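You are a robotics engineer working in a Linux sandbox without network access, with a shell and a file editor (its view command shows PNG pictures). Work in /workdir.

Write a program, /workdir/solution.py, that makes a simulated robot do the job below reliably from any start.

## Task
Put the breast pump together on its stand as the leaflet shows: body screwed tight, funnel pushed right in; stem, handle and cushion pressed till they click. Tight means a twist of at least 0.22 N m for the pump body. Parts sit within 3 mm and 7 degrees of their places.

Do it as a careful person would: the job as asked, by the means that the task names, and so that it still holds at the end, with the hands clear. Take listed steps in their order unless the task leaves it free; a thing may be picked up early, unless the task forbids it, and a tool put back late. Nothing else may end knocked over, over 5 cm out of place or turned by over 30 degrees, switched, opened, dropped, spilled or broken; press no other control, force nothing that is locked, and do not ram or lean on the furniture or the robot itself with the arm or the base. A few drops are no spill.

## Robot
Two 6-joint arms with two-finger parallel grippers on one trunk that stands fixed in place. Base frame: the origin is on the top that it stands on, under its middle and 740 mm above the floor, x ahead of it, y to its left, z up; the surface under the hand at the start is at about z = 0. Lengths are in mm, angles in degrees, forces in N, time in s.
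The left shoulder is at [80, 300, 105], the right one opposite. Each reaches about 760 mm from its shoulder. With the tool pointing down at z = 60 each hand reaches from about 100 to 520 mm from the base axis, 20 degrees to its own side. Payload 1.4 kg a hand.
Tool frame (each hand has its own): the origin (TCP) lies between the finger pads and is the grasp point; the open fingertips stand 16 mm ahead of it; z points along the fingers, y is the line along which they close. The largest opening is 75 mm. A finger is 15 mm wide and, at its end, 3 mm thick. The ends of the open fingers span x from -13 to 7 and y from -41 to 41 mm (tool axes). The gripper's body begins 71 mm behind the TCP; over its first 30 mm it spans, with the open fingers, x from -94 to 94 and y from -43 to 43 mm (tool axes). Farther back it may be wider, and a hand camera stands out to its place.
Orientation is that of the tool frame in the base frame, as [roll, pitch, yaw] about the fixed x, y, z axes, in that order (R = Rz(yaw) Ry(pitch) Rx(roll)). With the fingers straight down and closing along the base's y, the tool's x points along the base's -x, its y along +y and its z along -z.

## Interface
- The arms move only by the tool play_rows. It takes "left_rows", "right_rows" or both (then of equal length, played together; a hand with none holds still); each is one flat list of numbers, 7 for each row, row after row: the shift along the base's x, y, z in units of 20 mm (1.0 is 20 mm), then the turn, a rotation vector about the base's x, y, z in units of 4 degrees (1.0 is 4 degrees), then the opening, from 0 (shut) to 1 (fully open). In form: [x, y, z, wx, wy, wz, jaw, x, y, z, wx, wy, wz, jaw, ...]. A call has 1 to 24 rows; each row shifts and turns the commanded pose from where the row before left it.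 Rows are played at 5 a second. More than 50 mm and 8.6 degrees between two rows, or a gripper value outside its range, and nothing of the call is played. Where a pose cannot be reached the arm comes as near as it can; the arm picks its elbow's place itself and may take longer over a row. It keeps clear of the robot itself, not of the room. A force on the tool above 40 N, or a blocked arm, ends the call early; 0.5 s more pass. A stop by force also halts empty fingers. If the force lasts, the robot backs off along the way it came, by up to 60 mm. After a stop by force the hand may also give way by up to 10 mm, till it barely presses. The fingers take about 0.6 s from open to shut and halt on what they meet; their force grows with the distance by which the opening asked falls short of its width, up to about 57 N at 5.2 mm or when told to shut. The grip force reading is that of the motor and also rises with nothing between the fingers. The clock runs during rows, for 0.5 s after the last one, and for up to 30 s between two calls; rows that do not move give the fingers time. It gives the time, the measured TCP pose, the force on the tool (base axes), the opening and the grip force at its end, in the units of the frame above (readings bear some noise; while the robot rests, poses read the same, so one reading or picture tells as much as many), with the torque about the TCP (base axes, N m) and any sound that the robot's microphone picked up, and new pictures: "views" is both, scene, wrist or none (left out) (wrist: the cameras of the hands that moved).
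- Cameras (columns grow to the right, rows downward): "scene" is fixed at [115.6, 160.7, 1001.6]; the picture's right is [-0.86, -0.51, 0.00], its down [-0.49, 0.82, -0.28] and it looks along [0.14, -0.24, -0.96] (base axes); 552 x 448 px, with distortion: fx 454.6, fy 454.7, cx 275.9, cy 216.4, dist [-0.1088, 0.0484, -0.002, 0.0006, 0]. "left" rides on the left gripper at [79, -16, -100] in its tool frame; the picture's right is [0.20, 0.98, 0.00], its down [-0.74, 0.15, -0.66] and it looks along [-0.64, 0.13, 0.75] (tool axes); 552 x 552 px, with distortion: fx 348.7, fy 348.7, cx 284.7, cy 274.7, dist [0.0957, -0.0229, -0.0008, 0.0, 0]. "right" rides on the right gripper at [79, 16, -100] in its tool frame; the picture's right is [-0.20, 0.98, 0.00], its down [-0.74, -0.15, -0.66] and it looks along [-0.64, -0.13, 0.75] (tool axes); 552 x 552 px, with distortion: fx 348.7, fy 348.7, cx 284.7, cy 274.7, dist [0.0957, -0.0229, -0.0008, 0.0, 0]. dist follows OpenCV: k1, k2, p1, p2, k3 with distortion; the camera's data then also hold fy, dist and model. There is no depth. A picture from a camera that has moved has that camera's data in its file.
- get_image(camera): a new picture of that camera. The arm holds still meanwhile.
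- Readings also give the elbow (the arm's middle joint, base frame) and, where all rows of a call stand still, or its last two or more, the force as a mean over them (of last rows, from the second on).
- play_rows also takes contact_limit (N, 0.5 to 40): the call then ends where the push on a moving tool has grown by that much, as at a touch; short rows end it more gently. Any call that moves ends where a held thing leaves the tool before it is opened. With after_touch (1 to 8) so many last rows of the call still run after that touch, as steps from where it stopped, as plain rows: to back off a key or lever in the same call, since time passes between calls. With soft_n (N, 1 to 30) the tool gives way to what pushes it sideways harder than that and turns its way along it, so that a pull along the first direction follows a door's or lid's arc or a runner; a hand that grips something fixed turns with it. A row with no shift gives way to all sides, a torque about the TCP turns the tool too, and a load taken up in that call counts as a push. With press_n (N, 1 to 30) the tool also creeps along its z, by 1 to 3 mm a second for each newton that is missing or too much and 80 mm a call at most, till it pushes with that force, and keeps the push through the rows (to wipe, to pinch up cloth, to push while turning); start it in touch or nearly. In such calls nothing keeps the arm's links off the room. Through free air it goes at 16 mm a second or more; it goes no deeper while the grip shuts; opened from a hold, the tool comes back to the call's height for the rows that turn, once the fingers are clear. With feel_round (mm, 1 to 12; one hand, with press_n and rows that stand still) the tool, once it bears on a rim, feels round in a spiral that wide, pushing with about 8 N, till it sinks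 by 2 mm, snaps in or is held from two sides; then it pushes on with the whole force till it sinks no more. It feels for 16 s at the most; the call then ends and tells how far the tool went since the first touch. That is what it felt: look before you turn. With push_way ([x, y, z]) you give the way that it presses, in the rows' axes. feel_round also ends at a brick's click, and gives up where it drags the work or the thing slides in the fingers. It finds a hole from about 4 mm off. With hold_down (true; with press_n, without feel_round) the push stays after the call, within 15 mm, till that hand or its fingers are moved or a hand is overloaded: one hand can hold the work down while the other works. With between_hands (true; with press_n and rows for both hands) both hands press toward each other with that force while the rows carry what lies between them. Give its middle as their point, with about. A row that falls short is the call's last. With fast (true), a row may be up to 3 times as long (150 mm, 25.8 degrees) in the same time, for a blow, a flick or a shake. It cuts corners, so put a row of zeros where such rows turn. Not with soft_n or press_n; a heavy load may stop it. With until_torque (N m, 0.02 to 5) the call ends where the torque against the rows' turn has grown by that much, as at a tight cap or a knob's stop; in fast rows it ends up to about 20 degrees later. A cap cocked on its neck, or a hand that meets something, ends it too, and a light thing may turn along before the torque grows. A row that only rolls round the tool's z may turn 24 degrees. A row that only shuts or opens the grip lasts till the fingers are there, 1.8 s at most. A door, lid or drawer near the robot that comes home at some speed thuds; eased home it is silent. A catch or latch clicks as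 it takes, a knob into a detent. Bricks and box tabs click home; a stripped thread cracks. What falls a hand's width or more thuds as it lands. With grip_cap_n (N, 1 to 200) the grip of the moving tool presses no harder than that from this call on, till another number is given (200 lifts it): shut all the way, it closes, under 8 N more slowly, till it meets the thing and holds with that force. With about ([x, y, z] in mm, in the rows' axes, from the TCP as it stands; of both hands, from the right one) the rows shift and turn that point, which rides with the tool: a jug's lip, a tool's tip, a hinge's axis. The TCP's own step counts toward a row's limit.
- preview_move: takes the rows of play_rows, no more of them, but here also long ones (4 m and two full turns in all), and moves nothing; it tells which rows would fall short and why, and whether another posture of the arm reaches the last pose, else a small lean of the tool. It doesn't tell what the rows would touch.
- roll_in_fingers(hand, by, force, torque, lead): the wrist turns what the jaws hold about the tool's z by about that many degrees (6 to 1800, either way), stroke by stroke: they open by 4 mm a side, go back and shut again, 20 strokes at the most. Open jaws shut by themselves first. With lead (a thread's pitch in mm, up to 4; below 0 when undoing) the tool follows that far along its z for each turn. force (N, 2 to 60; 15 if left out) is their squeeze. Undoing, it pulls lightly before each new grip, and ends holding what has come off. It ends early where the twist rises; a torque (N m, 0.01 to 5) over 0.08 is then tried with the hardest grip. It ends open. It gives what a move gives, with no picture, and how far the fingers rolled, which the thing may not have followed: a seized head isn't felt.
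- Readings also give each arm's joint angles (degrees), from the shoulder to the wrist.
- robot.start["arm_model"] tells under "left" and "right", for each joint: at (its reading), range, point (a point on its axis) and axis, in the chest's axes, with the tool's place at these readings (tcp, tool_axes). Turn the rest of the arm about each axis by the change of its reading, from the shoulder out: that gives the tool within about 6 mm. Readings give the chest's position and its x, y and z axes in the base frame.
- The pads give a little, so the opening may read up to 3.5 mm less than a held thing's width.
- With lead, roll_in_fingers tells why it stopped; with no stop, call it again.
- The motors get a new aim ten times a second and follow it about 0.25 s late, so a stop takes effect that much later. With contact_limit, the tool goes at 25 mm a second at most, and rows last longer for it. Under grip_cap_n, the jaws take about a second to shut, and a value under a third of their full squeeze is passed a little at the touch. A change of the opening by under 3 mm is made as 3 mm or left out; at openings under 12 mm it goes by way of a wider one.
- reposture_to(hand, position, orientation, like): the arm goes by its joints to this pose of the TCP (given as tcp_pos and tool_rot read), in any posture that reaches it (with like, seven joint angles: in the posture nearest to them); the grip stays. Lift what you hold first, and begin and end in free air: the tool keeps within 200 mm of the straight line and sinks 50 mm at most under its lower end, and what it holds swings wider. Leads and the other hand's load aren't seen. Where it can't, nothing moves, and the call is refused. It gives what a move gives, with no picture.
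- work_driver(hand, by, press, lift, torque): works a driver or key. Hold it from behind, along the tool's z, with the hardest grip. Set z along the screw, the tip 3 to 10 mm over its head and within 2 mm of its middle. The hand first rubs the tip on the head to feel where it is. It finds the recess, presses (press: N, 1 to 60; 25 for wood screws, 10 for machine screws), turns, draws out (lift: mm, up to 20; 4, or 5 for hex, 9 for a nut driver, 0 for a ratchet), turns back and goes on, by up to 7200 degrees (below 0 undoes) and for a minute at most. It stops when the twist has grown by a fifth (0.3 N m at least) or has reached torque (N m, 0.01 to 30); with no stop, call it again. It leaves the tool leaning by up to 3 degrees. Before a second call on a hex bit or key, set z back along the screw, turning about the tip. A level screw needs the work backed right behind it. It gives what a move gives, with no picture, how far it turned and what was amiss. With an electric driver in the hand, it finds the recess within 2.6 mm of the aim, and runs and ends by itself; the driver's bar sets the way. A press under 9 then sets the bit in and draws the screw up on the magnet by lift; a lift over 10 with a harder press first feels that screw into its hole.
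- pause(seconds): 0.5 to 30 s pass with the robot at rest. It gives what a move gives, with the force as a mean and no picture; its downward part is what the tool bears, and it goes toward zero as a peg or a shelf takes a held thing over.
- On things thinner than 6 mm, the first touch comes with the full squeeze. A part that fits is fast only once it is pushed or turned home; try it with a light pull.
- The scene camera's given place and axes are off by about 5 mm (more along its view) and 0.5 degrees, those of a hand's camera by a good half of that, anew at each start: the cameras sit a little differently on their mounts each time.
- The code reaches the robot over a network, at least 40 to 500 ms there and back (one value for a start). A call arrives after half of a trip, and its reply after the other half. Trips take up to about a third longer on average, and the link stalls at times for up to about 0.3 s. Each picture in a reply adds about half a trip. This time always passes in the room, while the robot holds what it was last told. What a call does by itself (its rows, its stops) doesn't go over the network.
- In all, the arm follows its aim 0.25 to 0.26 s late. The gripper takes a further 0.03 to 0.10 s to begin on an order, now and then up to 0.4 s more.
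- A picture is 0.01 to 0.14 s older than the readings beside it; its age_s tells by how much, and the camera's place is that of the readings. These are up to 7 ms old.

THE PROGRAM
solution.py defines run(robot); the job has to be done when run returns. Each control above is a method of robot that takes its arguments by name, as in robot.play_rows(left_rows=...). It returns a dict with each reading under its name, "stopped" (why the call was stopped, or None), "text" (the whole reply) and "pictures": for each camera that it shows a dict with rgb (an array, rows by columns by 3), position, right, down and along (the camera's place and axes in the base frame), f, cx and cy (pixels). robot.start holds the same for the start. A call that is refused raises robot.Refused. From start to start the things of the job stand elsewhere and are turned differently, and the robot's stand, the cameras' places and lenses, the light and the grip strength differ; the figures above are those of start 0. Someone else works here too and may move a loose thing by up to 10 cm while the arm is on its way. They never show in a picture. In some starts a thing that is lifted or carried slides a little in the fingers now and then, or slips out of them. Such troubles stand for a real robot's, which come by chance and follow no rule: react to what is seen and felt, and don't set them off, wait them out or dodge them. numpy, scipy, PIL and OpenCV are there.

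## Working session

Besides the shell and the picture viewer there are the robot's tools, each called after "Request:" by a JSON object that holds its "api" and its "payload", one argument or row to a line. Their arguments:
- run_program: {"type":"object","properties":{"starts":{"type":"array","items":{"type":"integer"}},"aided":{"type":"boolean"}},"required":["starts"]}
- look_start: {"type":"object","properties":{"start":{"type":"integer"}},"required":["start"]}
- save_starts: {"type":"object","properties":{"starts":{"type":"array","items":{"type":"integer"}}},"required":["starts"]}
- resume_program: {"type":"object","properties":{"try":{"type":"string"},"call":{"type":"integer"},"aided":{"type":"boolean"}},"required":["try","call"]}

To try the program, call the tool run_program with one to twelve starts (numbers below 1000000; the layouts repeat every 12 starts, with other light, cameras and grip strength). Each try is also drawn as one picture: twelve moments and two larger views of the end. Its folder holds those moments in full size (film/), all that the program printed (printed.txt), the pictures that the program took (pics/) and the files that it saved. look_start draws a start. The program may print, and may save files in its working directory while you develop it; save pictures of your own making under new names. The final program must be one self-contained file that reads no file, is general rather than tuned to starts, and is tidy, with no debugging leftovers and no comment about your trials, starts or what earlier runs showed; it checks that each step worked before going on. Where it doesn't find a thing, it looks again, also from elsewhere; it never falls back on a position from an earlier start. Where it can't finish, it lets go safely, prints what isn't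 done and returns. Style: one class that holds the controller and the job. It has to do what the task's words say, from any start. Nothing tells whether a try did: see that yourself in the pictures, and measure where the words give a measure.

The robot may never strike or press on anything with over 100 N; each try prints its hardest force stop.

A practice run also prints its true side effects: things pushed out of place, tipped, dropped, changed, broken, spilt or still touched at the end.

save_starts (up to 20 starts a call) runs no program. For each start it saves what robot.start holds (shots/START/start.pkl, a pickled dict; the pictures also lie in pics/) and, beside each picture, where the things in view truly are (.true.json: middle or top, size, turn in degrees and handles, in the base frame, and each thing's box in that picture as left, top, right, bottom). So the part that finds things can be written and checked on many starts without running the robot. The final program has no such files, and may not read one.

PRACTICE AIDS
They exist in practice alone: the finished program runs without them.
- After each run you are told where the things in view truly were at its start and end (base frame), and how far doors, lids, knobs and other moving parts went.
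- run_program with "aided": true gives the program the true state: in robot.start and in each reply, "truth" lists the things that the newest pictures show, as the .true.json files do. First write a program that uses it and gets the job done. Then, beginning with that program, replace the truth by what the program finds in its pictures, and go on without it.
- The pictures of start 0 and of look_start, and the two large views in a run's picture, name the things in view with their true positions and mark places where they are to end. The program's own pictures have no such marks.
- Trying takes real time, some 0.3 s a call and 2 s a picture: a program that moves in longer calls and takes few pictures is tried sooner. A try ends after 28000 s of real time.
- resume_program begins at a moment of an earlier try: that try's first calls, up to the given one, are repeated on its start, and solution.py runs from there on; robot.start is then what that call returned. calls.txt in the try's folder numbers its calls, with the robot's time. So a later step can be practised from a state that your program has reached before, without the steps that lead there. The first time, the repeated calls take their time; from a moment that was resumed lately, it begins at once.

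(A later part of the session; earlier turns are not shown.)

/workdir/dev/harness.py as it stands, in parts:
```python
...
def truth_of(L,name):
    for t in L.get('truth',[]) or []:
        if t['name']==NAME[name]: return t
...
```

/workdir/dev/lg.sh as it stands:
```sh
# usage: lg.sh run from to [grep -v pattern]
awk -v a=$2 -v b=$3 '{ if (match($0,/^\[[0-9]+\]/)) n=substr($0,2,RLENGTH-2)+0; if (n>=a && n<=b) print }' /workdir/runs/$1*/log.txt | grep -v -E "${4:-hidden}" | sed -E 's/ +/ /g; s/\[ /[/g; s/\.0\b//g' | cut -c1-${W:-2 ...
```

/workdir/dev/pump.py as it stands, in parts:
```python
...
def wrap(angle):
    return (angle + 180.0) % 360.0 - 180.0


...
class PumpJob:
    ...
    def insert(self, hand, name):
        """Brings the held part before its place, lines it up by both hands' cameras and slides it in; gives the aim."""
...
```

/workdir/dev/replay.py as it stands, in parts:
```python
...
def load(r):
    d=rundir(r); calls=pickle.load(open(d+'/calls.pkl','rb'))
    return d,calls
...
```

Request:
{"api": "run_program", "payload": {
  "starts": [12,13,14,15,16,17,19,20,21,22,23],
  "aided": true
}}

```text
start 12: the program ran to its end; ended at 1035 s after 692 calls; force stops 0; side effects: none; picture: runs/031_start12/film.png
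truly, at the start (base frame, mm): pump stand middle [407.0, -47.0, 12.0], turned -99.0 degrees; milk collecting bottle middle [405.0, 180.0, 52.0], turned -90.0 degrees; duckbill valve middle [316.0, 194.0, 23.0], turned -164.0 degrees; pump diaphragm middle [294.0, -163.0, 15.0], turned -10.0 degrees; pump funnel middle [354.0, -282.0, 39.0], turned -91.0 degrees; pump body middle [395.0, 285.0, 51.0], turned -90.0 degrees; pull stem middle [276.0, -338.0, 21.0], turned -91.0 degrees; pump handle middle [415.0, -355.0, 56.0], turned -91.0 degrees; funnel cushion middle [339.0, -384.0, 19.0], turned -91.0 degrees; blue drying tray middle [348.0, -334.0, 53.0], turned -91.0 degrees; grey drying tray middle [350.0, 240.0, 16.0], turned -90.0 degrees; folded blue t-shirt middle [594.0, 344.0, 30.0], turned 91.0 degrees; folded grey t-shirt middle [598.0, 351.0, 10.0], turned 89.0 degrees; yellow whale t-shirt middle [604.0, -447.0, 33.0], its own corners (two of the hem, then the upper outer ends) [[692.0, -412.0, 13.0], [610.0, -407.0, 2.0], [527.0, -379.0, 4.0], [639.0, -539.0, 1.0]], the middle of its top edge [523.0, -485.0, 6.0], 21% lying open; breast pump leaflet middle [621.0, 5.0, 133.0], turned -87.0 degrees
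truly, at the end (base frame, mm): pump stand middle [403.0, -27.0, 12.0], turned -103.0 degrees; milk collecting bottle middle [404.0, -27.0, 53.0], turned 95.0 degrees; pump funnel middle [373.0, -69.0, 164.0], turned -37.0 degrees; pump body middle [398.0, -35.0, 136.0], turned 54.0 degrees; pull stem middle [403.0, -27.0, 202.0], turned -45.0 degrees; pump handle middle [417.0, -10.0, 145.0], turned 52.0 degrees; funnel cushion middle [355.0, -91.0, 180.0], turned -40.0 degrees; blue drying tray middle [348.0, -334.0, 53.0], turned -91.0 degrees; grey drying tray middle [350.0, 240.0, 16.0], turned -90.0 degrees; folded blue t-shirt middle [594.0, 344.0, 30.0], turned 91.0 degrees; folded grey t-shirt middle [598.0, 351.0, 10.0], turned 89.0 degrees; yellow whale t-shirt middle [604.0, -447.0, 33.0], its own corners (two of the hem, then the upper outer ends) [[692.0, -412.0, 13.0], [610.0, -407.0, 2.0], [527.0, -379.0, 4.0], [639.0, -539.0, 1.0]], the middle of its top edge [523.0, -485.0, 6.0], 21% lying open
trouble: the right arm cannot reach that far
trouble: the left arm cannot reach that far
trouble: the funnel is not in its place
trouble: the cushion did not click
EXC KeyboardInterrupt('lying cushion')

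start 13: the program ran to its end; ended at 821 s after 507 calls; force stops 0; side effects: none; picture: runs/031_start13/film.png
truly, at the start (base frame, mm): pump stand middle [341.0, -38.0, 12.0], turned 69.0 degrees; milk collecting bottle middle [404.0, 177.0, 52.0], turned -92.0 degrees; duckbill valve middle [335.0, 228.0, 23.0], turned 166.0 degrees; pump diaphragm middle [244.0, -186.0, 15.0], turned 170.0 degrees; pump funnel middle [356.0, -290.0, 39.0], turned -91.0 degrees; pump body middle [397.0, 283.0, 51.0], turned -92.0 degrees; pull stem middle [278.0, -345.0, 21.0], turned -91.0 degrees; pump handle middle [417.0, -363.0, 56.0], turned -91.0 degrees; funnel cushion middle [341.0, -391.0, 19.0], turned -91.0 degrees; blue drying tray middle [350.0, -341.0, 53.0], turned -91.0 degrees; grey drying tray middle [351.0, 238.0, 16.0], turned -92.0 degrees; folded blue t-shirt middle [594.0, 344.0, 30.0], turned 91.0 degrees; folded grey t-shirt middle [598.0, 351.0, 10.0], turned 89.0 degrees; yellow whale t-shirt middle [604.0, -447.0, 33.0], its own corners (two of the hem, then the upper outer ends) [[692.0, -412.0, 13.0], [610.0, -407.0, 2.0], [527.0, -379.0, 4.0], [639.0, -539.0, 1.0]], the middle of its top edge [523.0, -485.0, 6.0], 21% lying open; breast pump leaflet middle [616.0, -56.0, 133.0], turned -93.0 degrees
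truly, at the end (base frame, mm): pump stand middle [342.0, -7.0, 12.0], turned 58.0 degrees; milk collecting bottle middle [342.0, -7.0, 53.0], turned -120.0 degrees; pump diaphragm middle [244.0, -186.0, 15.0], turned 170.0 degrees; pump funnel middle [356.0, -290.0, 39.0], turned -91.0 degrees; pump body middle [352.0, -6.0, 136.0], turned -174.0 degrees; pull stem middle [278.0, -345.0, 21.0], turned -91.0 degrees; pump handle middle [417.0, -363.0, 56.0], turned -91.0 degrees; funnel cushion middle [341.0, -391.0, 19.0], turned -91.0 degrees; blue drying tray middle [350.0, -341.0, 53.0], turned -91.0 degrees; grey drying tray middle [351.0, 238.0, 16.0], turned -92.0 degrees; folded blue t-shirt middle [594.0, 344.0, 30.0], turned 91.0 degrees; folded grey t-shirt middle [598.0, 351.0, 10.0], turned 89.0 degrees; yellow whale t-shirt middle [604.0, -447.0, 33.0], its own corners (two of the hem, then the upper outer ends) [[692.0, -412.0, 13.0], [610.0, -407.0, 2.0], [527.0, -379.0, 4.0], [639.0, -539.0, 1.0]], the middle of its top edge [523.0, -485.0, 6.0], 21% lying open
trouble: the left arm cannot reach that far
trouble: the right arm cannot reach that far
trouble: the left arm cannot reach that far
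Stopped, since the left arm cannot reach that far. Not done: body tight, port turned to the hands, diaphragm in place, stem in place, handle in place, funnel in place, cushion in place, pump upright

start 14: the program ran to its end; ended at 715 s after 457 calls; force stops 0; side effects: none; picture: runs/031_start14/film.png
truly, at the start (base frame, mm): pump stand middle [357.0, -36.0, 12.0], turned 11.0 degrees; milk collecting bottle middle [342.0, 235.0, 52.0], turned -93.0 degrees; duckbill valve middle [254.0, 161.0, 19.0], turned 124.0 degrees; pump diaphragm middle [222.0, -118.0, 15.0], turned 139.0 degrees; pump funnel middle [320.0, -228.0, 39.0], turned -91.0 degrees; pump body middle [337.0, 341.0, 51.0], turned -93.0 degrees; pull stem middle [242.0, -284.0, 21.0], turned -91.0 degrees; pump handle middle [382.0, -301.0, 56.0], turned -91.0 degrees; funnel cushion middle [306.0, -330.0, 19.0], turned -91.0 degrees; blue drying tray middle [314.0, -280.0, 53.0], turned -91.0 degrees; grey drying tray middle [290.0, 298.0, 16.0], turned -93.0 degrees; folded blue t-shirt middle [544.0, 394.0, 30.0], turned 91.0 degrees; yellow whale t-shirt middle [554.0, -397.0, 33.0], its own corners (two of the hem, then the upper outer ends) [[642.0, -362.0, 13.0], [560.0, -357.0, 2.0], [477.0, -329.0, 4.0], [589.0, -489.0, 1.0]], the middle of its top edge [473.0, -435.0, 6.0], 21% lying open; folded grey t-shirt middle [548.0, 401.0, 10.0], turned 89.0 degrees; breast pump leaflet middle [583.0, -30.0, 133.0], turned -87.0 degrees
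truly, at the end (base frame, mm): pump stand middle [353.0, -18.0, 12.0], turned 6.0 degrees; milk collecting bottle middle [353.0, -17.0, 53.0], turned 130.0 degrees; pump diaphragm middle [222.0, -118.0, 15.0], turned 139.0 degrees; pump funnel middle [320.0, -228.0, 39.0], turned -91.0 degrees; pump body middle [343.0, -21.0, 136.0], turned 20.0 degrees; pull stem middle [242.0, -284.0, 21.0], turned -91.0 degrees; pump handle middle [382.0, -301.0, 56.0], turned -91.0 degrees; funnel cushion middle [306.0, -330.0, 19.0], turned -91.0 degrees; grey drying tray middle [290.0, 298.0, 16.0], turned -93.0 degrees; blue drying tray middle [314.0, -280.0, 53.0], turned -91.0 degrees; folded blue t-shirt middle [544.0, 394.0, 30.0], turned 91.0 degrees; yellow whale t-shirt middle [554.0, -397.0, 33.0], its own corners (two of the hem, then the upper outer ends) [[642.0, -362.0, 13.0], [560.0, -357.0, 2.0], [477.0, -329.0, 4.0], [589.0, -489.0, 1.0]], the middle of its top edge [473.0, -435.0, 6.0], 21% lying open; folded grey t-shirt middle [548.0, 401.0, 10.0], turned 89.0 degrees
trouble: the left arm cannot reach that far
trouble: the left arm cannot reach that far
trouble: the left arm cannot reach that far
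Stopped, since the right arm cannot reach that far. Not done: body tight, port turned to the hands, diaphragm in place, stem in place, handle in place, funnel in place, cushion in place, pump upright

start 15: the program ran to its end; ended at 998 s after 698 calls; force stops 4, the hardest at 47 N; side effects: none; picture: runs/031_start15/film.png
truly, at the start (base frame, mm): pump stand middle [223.0, -57.0, 12.0], turned -46.0 degrees; milk collecting bottle middle [305.0, 180.0, 52.0], turned -90.0 degrees; duckbill valve middle [126.0, 105.0, 19.0], turned -170.0 degrees; pump diaphragm middle [234.0, -170.0, 15.0], turned -67.0 degrees; pump funnel middle [255.0, -318.0, 39.0], turned -80.0 degrees; pump body middle [295.0, 285.0, 51.0], turned -90.0 degrees; pull stem middle [189.0, -387.0, 21.0], turned -80.0 degrees; pump handle middle [329.0, -379.0, 56.0], turned -80.0 degrees; funnel cushion middle [259.0, -421.0, 19.0], turned -80.0 degrees; folded blue t-shirt middle [494.0, 344.0, 30.0], turned 91.0 degrees; folded grey t-shirt middle [498.0, 351.0, 10.0], turned 89.0 degrees; blue drying tray middle [259.0, -370.0, 53.0], turned -80.0 degrees; grey drying tray middle [250.0, 240.0, 16.0], turned -90.0 degrees; yellow whale t-shirt middle [504.0, -447.0, 33.0], its own corners (two of the hem, then the upper outer ends) [[592.0, -412.0, 13.0], [510.0, -407.0, 2.0], [427.0, -379.0, 4.0], [539.0, -539.0, 1.0]], the middle of its top edge [423.0, -485.0, 6.0], 21% lying open; breast pump leaflet middle [527.0, -29.0, 133.0], turned -85.0 degrees
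truly, at the end (base frame, mm): pump stand middle [222.0, -38.0, 12.0], turned -70.0 degrees; milk collecting bottle middle [222.0, -38.0, 53.0], turned 161.0 degrees; pump funnel middle [208.0, -88.0, 164.0], turned -28.0 degrees; pump body middle [220.0, -47.0, 136.0], turned 74.0 degrees; pull stem middle [223.0, -38.0, 201.0], turned 34.0 degrees; pump handle middle [229.0, -17.0, 145.0], turned 73.0 degrees; funnel cushion middle [176.0, -77.0, 26.0], turned -59.0 degrees; blue drying tray middle [261.0, -372.0, 53.0], turned -80.0 degrees; grey drying tray middle [250.0, 240.0, 16.0], turned -90.0 degrees; folded blue t-shirt middle [494.0, 344.0, 30.0], turned 91.0 degrees; folded grey t-shirt middle [498.0, 351.0, 10.0], turned 89.0 degrees; yellow whale t-shirt middle [504.0, -447.0, 33.0], its own corners (two of the hem, then the upper outer ends) [[592.0, -412.0, 13.0], [510.0, -407.0, 2.0], [427.0, -379.0, 4.0], [539.0, -539.0, 1.0]], the middle of its top edge [423.0, -485.0, 6.0], 21% lying open
trouble: the right arm was stopped on its way
trouble: the cushion did not click
EXC KeyboardInterrupt('lying cushion')

start 16: the program ran to its end; ended at 1806 s after 1034 calls; force stops 0; side effects: none; picture: runs/031_start16/film.png
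truly, at the start (base frame, mm): pump stand middle [298.0, 152.0, 12.0], turned -156.0 degrees; milk collecting bottle middle [344.0, 362.0, 52.0], turned -95.0 degrees; duckbill valve middle [219.0, 373.0, 23.0], turned 88.0 degrees; pump diaphragm middle [160.0, 18.0, 15.0], turned -94.0 degrees; pump funnel middle [317.0, -90.0, 39.0], turned -95.0 degrees; pump body middle [342.0, 468.0, 51.0], turned -95.0 degrees; pull stem middle [236.0, -141.0, 21.0], turned -95.0 degrees; pump handle middle [374.0, -167.0, 56.0], turned -95.0 degrees; funnel cushion middle [296.0, -191.0, 19.0], turned -95.0 degrees; yellow whale t-shirt middle [554.0, -247.0, 33.0], its own corners (two of the hem, then the upper outer ends) [[642.0, -212.0, 13.0], [560.0, -207.0, 2.0], [477.0, -179.0, 4.0], [589.0, -339.0, 1.0]], the middle of its top edge [473.0, -285.0, 6.0], 21% lying open; grey drying tray middle [294.0, 427.0, 16.0], turned -95.0 degrees; blue drying tray middle [308.0, -142.0, 53.0], turned -95.0 degrees; breast pump leaflet middle [566.0, 153.0, 133.0], turned -95.0 degrees; folded blue t-shirt middle [544.0, 544.0, 30.0], turned 91.0 degrees; folded grey t-shirt middle [548.0, 551.0, 10.0], turned 89.0 degrees
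truly, at the end (base frame, mm): pump stand middle [298.0, 172.0, 12.0], turned -163.0 degrees; milk collecting bottle middle [298.0, 172.0, 53.0], turned 160.0 degrees; pump funnel middle [277.0, 124.0, 164.0], turned -57.0 degrees; pump body middle [294.0, 163.0, 136.0], turned 66.0 degrees; pull stem middle [299.0, 173.0, 202.0], turned -48.0 degrees; pump handle middle [307.0, 192.0, 145.0], turned 66.0 degrees; funnel cushion middle [267.0, 101.0, 180.0], turned -42.0 degrees; grey drying tray middle [294.0, 427.0, 16.0], turned -95.0 degrees; blue drying tray middle [309.0, -142.0, 53.0], turned -95.0 degrees; yellow whale t-shirt middle [554.0, -247.0, 33.0], its own corners (two of the hem, then the upper outer ends) [[642.0, -212.0, 13.0], [560.0, -207.0, 2.0], [477.0, -179.0, 4.0], [589.0, -339.0, 1.0]], the middle of its top edge [473.0, -285.0, 6.0], 21% lying open; breast pump leaflet middle [566.0, 153.0, 133.0], turned -95.0 degrees; folded blue t-shirt middle [544.0, 544.0, 30.0], turned 91.0 degrees; folded grey t-shirt middle [548.0, 551.0, 10.0], turned 89.0 degrees
trouble: the body does not get tight

start 17: the program ran to its end; ended at 121 s after 91 calls; force stops 0; side effects: none; picture: runs/031_start17/film.png
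truly, at the start (base frame, mm): pump stand middle [390.0, -48.0, 12.0], turned -74.0 degrees; milk collecting bottle middle [405.0, 180.0, 52.0], turned -90.0 degrees; duckbill valve middle [291.0, 150.0, 23.0], turned 12.0 degrees; pump diaphragm middle [314.0, -174.0, 15.0], turned -55.0 degrees; pump funnel middle [357.0, -300.0, 39.0], turned -84.0 degrees; pump body middle [395.0, 285.0, 51.0], turned -90.0 degrees; pull stem middle [286.0, -364.0, 21.0], turned -84.0 degrees; pump handle middle [427.0, -365.0, 56.0], turned -84.0 degrees; funnel cushion middle [354.0, -403.0, 19.0], turned -84.0 degrees; blue drying tray middle [357.0, -352.0, 53.0], turned -84.0 degrees; grey drying tray middle [350.0, 240.0, 16.0], turned -90.0 degrees; folded blue t-shirt middle [594.0, 344.0, 30.0], turned 91.0 degrees; folded grey t-shirt middle [598.0, 351.0, 10.0], turned 89.0 degrees; yellow whale t-shirt middle [604.0, -447.0, 33.0], its own corners (two of the hem, then the upper outer ends) [[692.0, -412.0, 13.0], [610.0, -407.0, 2.0], [527.0, -379.0, 4.0], [639.0, -539.0, 1.0]], the middle of its top edge [523.0, -485.0, 6.0], 21% lying open; breast pump leaflet middle [607.0, -82.0, 133.0], turned -90.0 degrees
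truly, at the end (base frame, mm): pump stand middle [389.0, -48.0, 12.0], turned -73.0 degrees; milk collecting bottle middle [389.0, -48.0, 53.0], turned -129.0 degrees; duckbill valve middle [280.0, 169.0, 15.0], turned -50.0 degrees; pump diaphragm middle [314.0, -174.0, 15.0], turned -55.0 degrees; pump funnel middle [357.0, -300.0, 39.0], turned -84.0 degrees; pump body middle [395.0, 284.0, 51.0], turned -90.0 degrees; pull stem middle [286.0, -364.0, 21.0], turned -84.0 degrees; pump handle middle [427.0, -365.0, 56.0], turned -84.0 degrees; funnel cushion middle [354.0, -403.0, 19.0], turned -84.0 degrees; blue drying tray middle [357.0, -352.0, 53.0], turned -84.0 degrees; grey drying tray middle [350.0, 238.0, 16.0], turned -90.0 degrees; folded blue t-shirt middle [594.0, 344.0, 30.0], turned 91.0 degrees; folded grey t-shirt middle [598.0, 351.0, 10.0], turned 89.0 degrees; yellow whale t-shirt middle [604.0, -447.0, 33.0], its own corners (two of the hem, then the upper outer ends) [[692.0, -412.0, 13.0], [610.0, -407.0, 2.0], [527.0, -379.0, 4.0], [639.0, -539.0, 1.0]], the middle of its top edge [523.0, -485.0, 6.0], 21% lying open
trouble: the fingers missed the valve
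EXC KeyboardInterrupt('lying valve')

start 19: the program ran to its end; ended at 889 s after 614 calls; force stops 0; side effects: none; picture: runs/031_start19/film.png
truly, at the start (base frame, mm): pump stand middle [265.0, 183.0, 12.0], turned 89.0 degrees; milk collecting bottle middle [305.0, 380.0, 52.0], turned -90.0 degrees; duckbill valve middle [240.0, 286.0, 19.0], turned 160.0 degrees; pump diaphragm middle [149.0, 33.0, 15.0], turned 55.0 degrees; pump funnel middle [260.0, -105.0, 39.0], turned -91.0 degrees; pump body middle [295.0, 485.0, 51.0], turned -90.0 degrees; pull stem middle [181.0, -160.0, 21.0], turned -91.0 degrees; pump handle middle [321.0, -178.0, 56.0], turned -91.0 degrees; funnel cushion middle [244.0, -207.0, 19.0], turned -91.0 degrees; breast pump leaflet middle [523.0, 211.0, 133.0], turned -92.0 degrees; yellow whale t-shirt middle [504.0, -247.0, 33.0], its own corners (two of the hem, then the upper outer ends) [[592.0, -212.0, 13.0], [510.0, -207.0, 2.0], [427.0, -179.0, 4.0], [539.0, -339.0, 1.0]], the middle of its top edge [423.0, -285.0, 6.0], 21% lying open; blue drying tray middle [253.0, -157.0, 53.0], turned -91.0 degrees; grey drying tray middle [250.0, 440.0, 16.0], turned -90.0 degrees; folded blue t-shirt middle [494.0, 544.0, 30.0], turned 91.0 degrees; folded grey t-shirt middle [498.0, 551.0, 10.0], turned 89.0 degrees
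truly, at the end (base frame, mm): pump stand middle [262.0, 188.0, 12.0], turned 86.0 degrees; milk collecting bottle middle [262.0, 188.0, 53.0], turned 163.0 degrees; pump funnel middle [244.0, 138.0, 164.0], turned -56.0 degrees; pump body middle [259.0, 178.0, 136.0], turned 70.0 degrees; pull stem middle [263.0, 188.0, 202.0], turned -45.0 degrees; pump handle middle [269.0, 209.0, 145.0], turned 71.0 degrees; funnel cushion middle [233.0, 111.0, 178.0], turned -38.0 degrees; grey drying tray middle [250.0, 440.0, 16.0], turned -90.0 degrees; blue drying tray middle [254.0, -158.0, 53.0], turned -91.0 degrees; breast pump leaflet middle [523.0, 211.0, 133.0], turned -92.0 degrees; yellow whale t-shirt middle [504.0, -247.0, 33.0], its own corners (two of the hem, then the upper outer ends) [[592.0, -212.0, 13.0], [510.0, -207.0, 2.0], [427.0, -179.0, 4.0], [539.0, -339.0, 1.0]], the middle of its top edge [423.0, -285.0, 6.0], 21% lying open; folded blue t-shirt middle [494.0, 544.0, 30.0], turned 91.0 degrees; folded grey t-shirt middle [498.0, 551.0, 10.0], turned 89.0 degrees
trouble: the right arm cannot reach that far
trouble: the cushion did not click
trouble: the cushion did not click
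EXC KeyboardInterrupt('lying cushion')

start 20: the program ran to its end; ended at 430 s after 274 calls; force stops 2, the hardest at 40 N; side effects: none; picture: runs/031_start20/film.png
truly, at the start (base frame, mm): pump stand middle [305.0, -36.0, 12.0], turned 102.0 degrees; milk collecting bottle middle [394.0, 177.0, 52.0], turned -95.0 degrees; duckbill valve middle [255.0, 197.0, 23.0], turned -141.0 degrees; pump diaphragm middle [316.0, -190.0, 15.0], turned 88.0 degrees; pump funnel middle [381.0, -298.0, 39.0], turned -101.0 degrees; pump body middle [394.0, 283.0, 51.0], turned -95.0 degrees; pull stem middle [294.0, -339.0, 21.0], turned -101.0 degrees; pump handle middle [429.0, -381.0, 56.0], turned -101.0 degrees; funnel cushion middle [348.0, -395.0, 19.0], turned -101.0 degrees; blue drying tray middle [366.0, -348.0, 53.0], turned -101.0 degrees; grey drying tray middle [345.0, 242.0, 16.0], turned -95.0 degrees; folded blue t-shirt middle [594.0, 344.0, 30.0], turned 91.0 degrees; folded grey t-shirt middle [598.0, 351.0, 10.0], turned 89.0 degrees; yellow whale t-shirt middle [604.0, -447.0, 33.0], its own corners (two of the hem, then the upper outer ends) [[692.0, -412.0, 13.0], [610.0, -407.0, 2.0], [527.0, -379.0, 4.0], [639.0, -539.0, 1.0]], the middle of its top edge [523.0, -485.0, 6.0], 21% lying open; breast pump leaflet middle [621.0, -84.0, 133.0], turned -86.0 degrees
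truly, at the end (base frame, mm): pump stand middle [302.0, -28.0, 12.0], turned 89.0 degrees; milk collecting bottle middle [305.0, -31.0, 55.0], turned 129.0 degrees; pump diaphragm middle [316.0, -190.0, 15.0], turned 88.0 degrees; pump funnel middle [381.0, -298.0, 39.0], turned -101.0 degrees; pump body middle [301.0, -37.0, 138.0], turned 7.0 degrees; pull stem middle [294.0, -339.0, 21.0], turned -101.0 degrees; pump handle middle [429.0, -381.0, 56.0], turned -101.0 degrees; funnel cushion middle [348.0, -395.0, 19.0], turned -101.0 degrees; blue drying tray middle [366.0, -348.0, 53.0], turned -101.0 degrees; grey drying tray middle [345.0, 242.0, 16.0], turned -95.0 degrees; folded blue t-shirt middle [594.0, 344.0, 30.0], turned 91.0 degrees; yellow whale t-shirt middle [604.0, -447.0, 33.0], its own corners (two of the hem, then the upper outer ends) [[692.0, -412.0, 13.0], [610.0, -407.0, 2.0], [527.0, -379.0, 4.0], [639.0, -539.0, 1.0]], the middle of its top edge [523.0, -485.0, 6.0], 21% lying open; folded grey t-shirt middle [598.0, 351.0, 10.0], turned 89.0 degrees
trouble: the body is not where it was
trouble: the body is not where it was
trouble: the body is not where it was
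Stopped, since the body is not where it was. Not done: body tight, port turned to the hands, diaphragm in place, stem in place, handle in place, funnel in place, cushion in place, pump upright

start 21: the program ran to its end; ended at 481 s after 291 calls; force stops 0; side effects: none; picture: runs/031_start21/film.png
truly, at the start (base frame, mm): pump stand middle [313.0, -48.0, 12.0], turned 99.0 degrees; milk collecting bottle middle [351.0, 212.0, 52.0], turned -93.0 degrees; duckbill valve middle [239.0, 199.0, 23.0], turned -120.0 degrees; pump diaphragm middle [162.0, -169.0, 15.0], turned -110.0 degrees; pump funnel middle [313.0, -217.0, 39.0], turned -91.0 degrees; pump body middle [346.0, 318.0, 51.0], turned -93.0 degrees; pull stem middle [235.0, -273.0, 21.0], turned -91.0 degrees; pump handle middle [375.0, -290.0, 56.0], turned -91.0 degrees; funnel cushion middle [299.0, -319.0, 19.0], turned -91.0 degrees; grey drying tray middle [299.0, 275.0, 16.0], turned -93.0 degrees; blue drying tray middle [307.0, -269.0, 53.0], turned -91.0 degrees; folded blue t-shirt middle [544.0, 394.0, 30.0], turned 91.0 degrees; folded grey t-shirt middle [548.0, 401.0, 10.0], turned 89.0 degrees; yellow whale t-shirt middle [554.0, -397.0, 33.0], its own corners (two of the hem, then the upper outer ends) [[642.0, -362.0, 13.0], [560.0, -357.0, 2.0], [477.0, -329.0, 4.0], [589.0, -489.0, 1.0]], the middle of its top edge [473.0, -435.0, 6.0], 21% lying open; breast pump leaflet middle [579.0, -39.0, 133.0], turned -93.0 degrees
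truly, at the end (base frame, mm): pump stand middle [347.0, -2.0, 12.0], turned -26.0 degrees; milk collecting bottle middle [337.0, -6.0, 59.0], turned -21.0 degrees; pump diaphragm middle [162.0, -169.0, 15.0], turned -110.0 degrees; pump funnel middle [313.0, -217.0, 39.0], turned -91.0 degrees; pump body middle [320.0, -8.0, 141.0], turned -127.0 degrees; pull stem middle [235.0, -273.0, 21.0], turned -91.0 degrees; pump handle middle [375.0, -290.0, 56.0], turned -91.0 degrees; funnel cushion middle [299.0, -319.0, 19.0], turned -91.0 degrees; blue drying tray middle [307.0, -269.0, 53.0], turned -91.0 degrees; grey drying tray middle [299.0, 275.0, 16.0], turned -93.0 degrees; yellow whale t-shirt middle [554.0, -397.0, 33.0], its own corners (two of the hem, then the upper outer ends) [[642.0, -362.0, 13.0], [560.0, -357.0, 2.0], [477.0, -329.0, 4.0], [589.0, -489.0, 1.0]], the middle of its top edge [473.0, -435.0, 6.0], 21% lying open; folded blue t-shirt middle [544.0, 394.0, 30.0], turned 91.0 degrees; folded grey t-shirt middle [548.0, 401.0, 10.0], turned 89.0 degrees
trouble: the left arm was stopped on its way
trouble: the body is not where it was
trouble: the body is not where it was
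Stopped, since the body is not where it was. Not done: body tight, port turned to the hands, diaphragm in place, stem in place, handle in place, funnel in place, cushion in place, pump upright

start 22: the program ran to its end; ended at 113 s after 67 calls; force stops 0; side effects: none; picture: runs/031_start22/film.png
truly, at the start (base frame, mm): pump stand middle [397.0, 180.0, 12.0], turned 132.0 degrees; milk collecting bottle middle [394.0, 379.0, 52.0], turned -91.0 degrees; duckbill valve middle [311.0, 335.0, 17.0], turned 177.0 degrees; pump diaphragm middle [206.0, -13.0, 15.0], turned 102.0 degrees; pump funnel middle [355.0, -68.0, 39.0], turned -90.0 degrees; pump body middle [386.0, 485.0, 51.0], turned -91.0 degrees; pull stem middle [278.0, -125.0, 21.0], turned -90.0 degrees; pump handle middle [418.0, -140.0, 56.0], turned -90.0 degrees; funnel cushion middle [342.0, -170.0, 19.0], turned -90.0 degrees; grey drying tray middle [340.0, 440.0, 16.0], turned -91.0 degrees; blue drying tray middle [350.0, -120.0, 53.0], turned -90.0 degrees; yellow whale t-shirt middle [604.0, -247.0, 33.0], its own corners (two of the hem, then the upper outer ends) [[692.0, -212.0, 13.0], [610.0, -207.0, 2.0], [527.0, -179.0, 4.0], [639.0, -339.0, 1.0]], the middle of its top edge [523.0, -285.0, 6.0], 21% lying open; breast pump leaflet middle [636.0, 131.0, 133.0], turned -88.0 degrees; folded blue t-shirt middle [594.0, 544.0, 30.0], turned 91.0 degrees; folded grey t-shirt middle [598.0, 551.0, 10.0], turned 89.0 degrees
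truly, at the end (base frame, mm): pump stand middle [397.0, 180.0, 12.0], turned 132.0 degrees; milk collecting bottle middle [398.0, 179.0, 53.0], turned -132.0 degrees; duckbill valve middle [311.0, 334.0, 17.0], turned 177.0 degrees; pump diaphragm middle [206.0, -13.0, 15.0], turned 102.0 degrees; pump funnel middle [355.0, -68.0, 39.0], turned -90.0 degrees; pump body middle [386.0, 485.0, 51.0], turned -91.0 degrees; pull stem middle [278.0, -125.0, 21.0], turned -90.0 degrees; pump handle middle [418.0, -140.0, 56.0], turned -90.0 degrees; funnel cushion middle [342.0, -170.0, 19.0], turned -90.0 degrees; grey drying tray middle [340.0, 440.0, 16.0], turned -91.0 degrees; blue drying tray middle [350.0, -120.0, 53.0], turned -90.0 degrees; yellow whale t-shirt middle [604.0, -247.0, 33.0], its own corners (two of the hem, then the upper outer ends) [[692.0, -212.0, 13.0], [610.0, -207.0, 2.0], [527.0, -179.0, 4.0], [639.0, -339.0, 1.0]], the middle of its top edge [523.0, -285.0, 6.0], 21% lying open
trouble: the valve is not where it was
trouble: the valve is not where it was
trouble: the valve is not where it was
Stopped, since the valve is not where it was. Not done: valve in place, body in place, body tight, port turned to the hands, diaphragm in place, stem in place, handle in place, funnel in place, cushion in place, pump upright

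start 23: the program ran to its end; ended at 1030 s after 676 calls; force stops 0; side effects: none; picture: runs/031_start23/film.png
truly, at the start (base frame, mm): pump stand middle [415.0, 212.0, 12.0], turned 157.0 degrees; milk collecting bottle middle [405.0, 380.0, 52.0], turned -90.0 degrees; duckbill valve middle [299.0, 247.0, 19.0], turned -48.0 degrees; pump diaphragm middle [218.0, -12.0, 15.0], turned -143.0 degrees; pump funnel middle [359.0, -121.0, 39.0], turned -82.0 degrees; pump body middle [395.0, 485.0, 51.0], turned -90.0 degrees; pull stem middle [291.0, -188.0, 21.0], turned -82.0 degrees; pump handle middle [431.0, -184.0, 56.0], turned -82.0 degrees; funnel cushion middle [360.0, -224.0, 19.0], turned -82.0 degrees; blue drying tray middle [361.0, -173.0, 53.0], turned -82.0 degrees; grey drying tray middle [350.0, 440.0, 16.0], turned -90.0 degrees; yellow whale t-shirt middle [604.0, -247.0, 33.0], its own corners (two of the hem, then the upper outer ends) [[692.0, -212.0, 13.0], [610.0, -207.0, 2.0], [527.0, -179.0, 4.0], [639.0, -339.0, 1.0]], the middle of its top edge [523.0, -285.0, 6.0], 21% lying open; breast pump leaflet middle [622.0, 123.0, 133.0], turned -94.0 degrees; folded blue t-shirt middle [594.0, 544.0, 30.0], turned 91.0 degrees; folded grey t-shirt middle [598.0, 551.0, 10.0], turned 89.0 degrees
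truly, at the end (base frame, mm): pump stand middle [459.0, 291.0, 12.0], turned 148.0 degrees; milk collecting bottle middle [459.0, 291.0, 53.0], turned -162.0 degrees; pump funnel middle [455.0, 239.0, 164.0], turned -37.0 degrees; pump body middle [458.0, 281.0, 136.0], turned 85.0 degrees; pull stem middle [459.0, 291.0, 202.0], turned -22.0 degrees; pump handle middle [461.0, 313.0, 145.0], turned 86.0 degrees; funnel cushion middle [453.0, 214.0, 180.0], turned -15.0 degrees; grey drying tray middle [350.0, 440.0, 16.0], turned -90.0 degrees; blue drying tray middle [359.0, -172.0, 53.0], turned -83.0 degrees; yellow whale t-shirt middle [604.0, -247.0, 33.0], its own corners (two of the hem, then the upper outer ends) [[692.0, -212.0, 13.0], [610.0, -207.0, 2.0], [527.0, -179.0, 4.0], [639.0, -339.0, 1.0]], the middle of its top edge [523.0, -285.0, 6.0], 21% lying open
trouble: the bottle or the stand is not where it should be
```

```bash
cd /workdir; for n in 12 13 14 15 16 19 20 21 23; do echo "== $n"; grep -E "TROUBLE|CHECKPOINT body|CHECKPOINT port" runs/031_start$n/log.txt | sed -E "s/[()',]//g" | cut -c1-150; done; W=150 sh dev/lg.sh 031_start13 115 215 "hidden|\] gap"
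```

```text
== 12
[113] CHECKPOINT body in place cpu 11
[265] TROUBLE the right arm cannot reach that far [screw 1357 stroke 1351 draw_back 1274 move 812 follow 808]
[315] TROUBLE the left arm cannot reach that far [screw 1357 stroke 1351 draw_back 1274 move 812 follow 808]
[369] CHECKPOINT body tight cpu 23
[396] CHECKPOINT port turned to the hands cpu 28
[565] TROUBLE the funnel is not in its place [mount 1448 check_place 1465]
[687] TROUBLE the cushion did not click [mount 1447]
== 13
[109] CHECKPOINT body in place cpu 10
[272] TROUBLE the left arm cannot reach that far [screw 1357 stroke 1351 draw_back 1274 move 812 follow 808]
[327] TROUBLE the right arm cannot reach that far [screw 1357 stroke 1351 draw_back 1274 move 812 follow 808]
[499] TROUBLE the left arm cannot reach that far [screw 1357 stroke 1334 grasp 17 grasp 1100 settle 822 follow 808]
== 14
[123] CHECKPOINT body in place cpu 11
[205] TROUBLE the left arm cannot reach that far [screw 1357 stroke 1351 draw_back 1274 move 812 follow 808]
[305] TROUBLE the left arm cannot reach that far [screw 1357 stroke 1351 draw_back 1274 move 812 follow 808]
[379] TROUBLE the left arm cannot reach that far [screw 1357 stroke 1351 draw_back 1274 move 812 follow 808]
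== 15
[113] CHECKPOINT body in place cpu 10
[225] TROUBLE the right arm was stopped on its way [screw 1357 stroke 1333 rest 917 travel 912]
[426] CHECKPOINT body tight cpu 23
[460] CHECKPOINT port turned to the hands cpu 28
[692] TROUBLE the cushion did not click [mount 1447]
== 16
[104] CHECKPOINT body in place cpu 11
[617] TROUBLE the body does not get tight [screw 1361]
[774] CHECKPOINT body tight cpu 37
[789] CHECKPOINT port turned to the hands cpu 40
== 19
[107] CHECKPOINT body in place cpu 10
[253] TROUBLE the right arm cannot reach that far [screw 1357 stroke 1351 draw_back 1274 move 812 follow 808]
[302] CHECKPOINT body tight cpu 20
[315] CHECKPOINT port turned to the hands cpu 22
[543] TROUBLE the cushion did not click [mount 1447]
[609] TROUBLE the cushion did not click [mount 1447]
== 20
[108] CHECKPOINT body in place cpu 11
[246] TROUBLE the body is not where it was [screw 1357 stroke 1334 grasp 17 grasp 1099]
[255] TROUBLE the body is not where it was [screw 1357 stroke 1334 grasp 17 grasp 1099]
[263] TROUBLE the body is not where it was [screw 1357 stroke 1334 grasp 17 grasp 1099]
== 21
[103] CHECKPOINT body in place cpu 11
[234] TROUBLE the left arm was stopped on its way [screw 1357 stroke 1334 grasp 17 grasp 1096 travel 912]
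[270] TROUBLE the body is not where it was [screw 1357 stroke 1334 grasp 17 grasp 1099]
[279] TROUBLE the body is not where it was [screw 1357 stroke 1334 grasp 17 grasp 1099]
== 23
[26] TROUBLE the bottle or the stand is not where it should be [mount 1436 insert 1195]
[124] CHECKPOINT body in place cpu 13
[415] CHECKPOINT body tight cpu 24
[430] CHECKPOINT port turned to the hands cpu 27
[116] right body q0.64 s0.97 sur2 [-0.2 0.6 0.2 0.3 0.7 0.2] d155 r-1 e[1. 0.9 0.9] t0
[118] gap 48
[124] GRASP body right cost -16 lean 56 -130
[127] right body q0.59 s0.84 sur1 [0.2 0.1 -1.8 0.6 -1.7 -0.8] d142 r1.8 e[1.7 -0.3 0.7] t0
[131] right body q0.57 s0.91 sur6 [-0.8 -0.5 -0.4 1.3 -0.1 0.8] d136 r0 e[2.2 0.4 0.5] t0
[136] gap 48
[143] GRASP body left cost -12.8 lean 49 -130
[145] left body q0.55 s0.87 sur1 [-0.1 0.5 -0.3 -0. 1.6 -1. ] d148 r1.3 e[0.5 -0.2 0.8] t0
[148] left body q0.61 s0.95 sur1 [0. 0. 0.5 0.2 0.6 0. ] d142 r0.4 e[0.7 1.1 0.5] t0
[153] gap 48.4
[159] GRASP body left cost -16 lean 56 -130
[162] left body q0.57 s0.81 sur1 [-0.2 0.1 -0.4 -1.4 -0.6 -0. ] d151 r0.9 e[1.2 1.3 0.2] t0
[164] left body q0.60 s0.89 sur1 [-0.2 -0.1 -0.2 -0.9 0.4 0.2] d147 r1.1 e[1.4 2.3 0.3] t0
[169] gap 48.4
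[176] GRASP body right cost -13 lean 49 -130
[178] right body q0.54 s0.87 sur1 [-0.7 -0.6 1.2 -0.1 -0. 0.4] d146 r-0.7 e[1. 1.3 0.3] t0
[180] right body q0.50 s0.94 sur1 [-0. 0.1 0. -0.6 -0.5 -0.1] d139 r-0.5 e[0.7 0.7 0.5] t0
[185] gap 48.4
[199] GRASP body right cost -16.3 lean 42 -130
[202] right body q0.63 s0.90 sur1 [0.3 0.2 0.2 -1.6 -0.9 -0.1] d162 r0.2 e[2.4 -0.1 0.5] t0
[205] right body q0.62 s0.97 sur2 [0.1 -0. -0.6 -0.6 -0.4 0.5] d151 r-0.1 e[0.9 -0.5 0.5] t0
[210] gap 48.4
```

```bash
cd /workdir && cat > dev/strokes.py <<'E'
import sys,pickle,glob,re,numpy as np
sys.path.insert(0,'/workdir/dev')
from harness import *
run=glob.glob(f'/workdir/runs/{sys.argv[1]}*')[0]; C=pickle.load(open(run+'/calls.pkl','rb'))
lo,hi=int(sys.argv[2]),int(sys.argv[3]); off=int(sys.argv[4]) if len(sys.argv)>4 else 0
G=[(int(m[1]),m[2]) for m in re.finditer(r'^\[(\d+)\] GRASP body (.*)$',open(run+'/log.txt').read(),re.M)]
for n,txt in G:
    if not lo<=n<=hi: continue
    for c,a,L in C[n-off:]:
        if c=='get_image' and truth_of(L,'body'):
            o=[]
            for nm in('stand','bottle','body'):
                t=truth_of(L,nm)
                if t: o.append(f"{nm[:2]} {t['centre'] if nm=='stand' else t['foot_top_z'][0]} t{t['tilt']} y{t['yaw']}")
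            b,d=truth_of(L,'bottle'),truth_of(L,'body')
            print(n,txt,'|',*o,'rel',round(wrap(d['yaw']-b['yaw'])) if b else ''); break
E
python3 dev/strokes.py 031_start13 100 330; W=150 sh dev/lg.sh 031_start13 118 225 "hidden|\] gap|body q"; python3 dev/strokes.py 031_start16 100 420
```

```text
110 right cost -14.9 lean 42 -120 | st [340.0, -38.0, 12.0] t0 y69.0 bo 5.0 t0 y-127.0 bo 95.0 t0 y-107.0 rel 20
124 right cost -16.0 lean 56 -130 | st [340.0, -38.0, 12.0] t0 y69.0 bo 5.0 t0 y-131.0 bo 94.0 t0 y132.0 rel -97
143 left cost -12.8 lean 49 -130 | st [340.0, -37.0, 12.0] t0 y69.0 bo 5.0 t0 y-135.0 bo 93.0 t0 y2.0 rel 137
159 left cost -16.0 lean 56 -130 | st [341.0, -37.0, 12.0] t0 y69.0 bo 5.0 t0 y-138.0 bo 92.0 t0 y-128.0 rel 10
176 right cost -13.0 lean 49 -130 | st [341.0, -36.0, 12.0] t0 y69.0 bo 5.0 t0 y-142.0 bo 91.0 t0 y101.0 rel -117
199 right cost -16.3 lean 42 -130 | st [339.0, -35.0, 12.0] t0 y69.0 bo 5.0 t0 y-146.0 bo 90.0 t0 y-32.0 rel 114
225 left cost -12.5 lean 49 -130 | st [337.0, -33.0, 12.0] t0 y69.0 bo 5.0 t0 y-157.0 bo 89.0 t0 y-165.0 rel -8
247 left cost -16.4 lean 49 -130 | st [338.0, -31.0, 12.0] t0 y69.0 bo 5.0 t0 y116.0 bo 89.0 t0 y62.0 rel -54
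278 right cost -13.4 lean 42 -130 | st [340.0, -27.0, 12.0] t0 y68.0 bo 5.0 t0 y-17.0 bo 89.0 t0 y-71.0 rel -54
302 right cost -16.5 lean 42 -130 | st [339.0, -26.0, 12.0] t0 y68.0 bo 5.0 t0 y-149.0 bo 89.0 t0 y157.0 rel -54
[118] gap 48
[124] GRASP body right cost -16 lean 56 -130
[136] gap 48
[143] GRASP body left cost -12.8 lean 49 -130
[153] gap 48.4
[159] GRASP body left cost -16 lean 56 -130
[169] gap 48.4
[176] GRASP body right cost -13 lean 49 -130
[185] gap 48.4
[199] GRASP body right cost -16.3 lean 42 -130
[210] gap 48.4
[225] GRASP body left cost -12.5 lean 49 -130
105 left cost -14.9 lean 35 -120 | st [298.0, 153.0, 12.0] t0 y-156.0 bo 5.0 t0 y-141.0 bo 95.0 t0 y-161.0 rel -20
118 left cost -15.2 lean 35 -120 | st [298.0, 153.0, 12.0] t0 y-156.0 bo 5.0 t0 y-144.0 bo 94.0 t0 y79.0 rel -137
134 left cost -13.9 lean 42 -110 | st [298.0, 153.0, 12.0] t0 y-156.0 bo 5.0 t0 y-147.0 bo 93.0 t0 y-42.0 rel 105
149 left cost -15.2 lean 35 -120 | st [298.0, 153.0, 12.0] t0 y-156.0 bo 5.0 t0 y-146.0 bo 92.0 t0 y-147.0 rel -1
164 left cost -16.2 lean 42 -130 | st [298.0, 153.0, 12.0] t0 y-156.0 bo 5.0 t0 y-150.0 bo 91.0 t0 y94.0 rel -116
187 left cost -13.8 lean 42 -110 | st [298.0, 153.0, 12.0] t0 y-156.0 bo 5.0 t0 y-158.0 bo 90.0 t0 y-42.0 rel 116
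208 left cost -16.2 lean 35 -130 | st [298.0, 154.0, 12.0] t0 y-156.0 bo 5.0 t0 y-157.0 bo 89.0 t0 y-149.0 rel 8
230 left cost -15.8 lean 35 -130 | st [298.0, 154.0, 12.0] t0 y-156.0 bo 5.0 t0 y172.0 bo 89.0 t0 y78.0 rel -94
254 left cost -12.5 lean 42 -100 | st [298.0, 155.0, 12.0] t0 y-156.0 bo 5.0 t0 y39.0 bo 89.0 t0 y-55.0 rel -94
279 left cost -16.4 lean 35 -130 | st [299.0, 156.0, 12.0] t0 y-157.0 bo 5.0 t0 y-60.0 bo 89.0 t0 y-154.0 rel -94
302 left cost -16.4 lean 35 -130 | st [299.0, 156.0, 12.0] t0 y-157.0 bo 5.0 t0 y167.0 bo 89.0 t0 y74.0 rel -93
326 left cost -11.2 lean 42 -90 | st [298.0, 157.0, 12.0] t0 y-157.0 bo 5.0 t0 y34.0 bo 89.0 t0 y-60.0 rel -94
350 left cost -15.2 lean 35 -120 | st [299.0, 157.0, 12.0] t0 y-158.0 bo 5.0 t0 y-52.0 bo 89.0 t0 y-146.0 rel -94
371 left cost -15.0 lean 42 -120 | st [299.0, 157.0, 12.0] t0 y-158.0 bo 5.0 t0 y-175.0 bo 89.0 t0 y91.0 rel -94
393 left cost -15.2 lean 42 -120 | st [299.0, 157.0, 12.0] t0 y-159.0 bo 5.0 t0 y59.0 bo 89.0 t0 y-35.0 rel -94
415 left cost -16.5 lean 35 -130 | st [299.0, 159.0, 12.0] t0 y-159.0 bo 5.0 t0 y-60.0 bo 89.0 t0 y-154.0 rel -94
```

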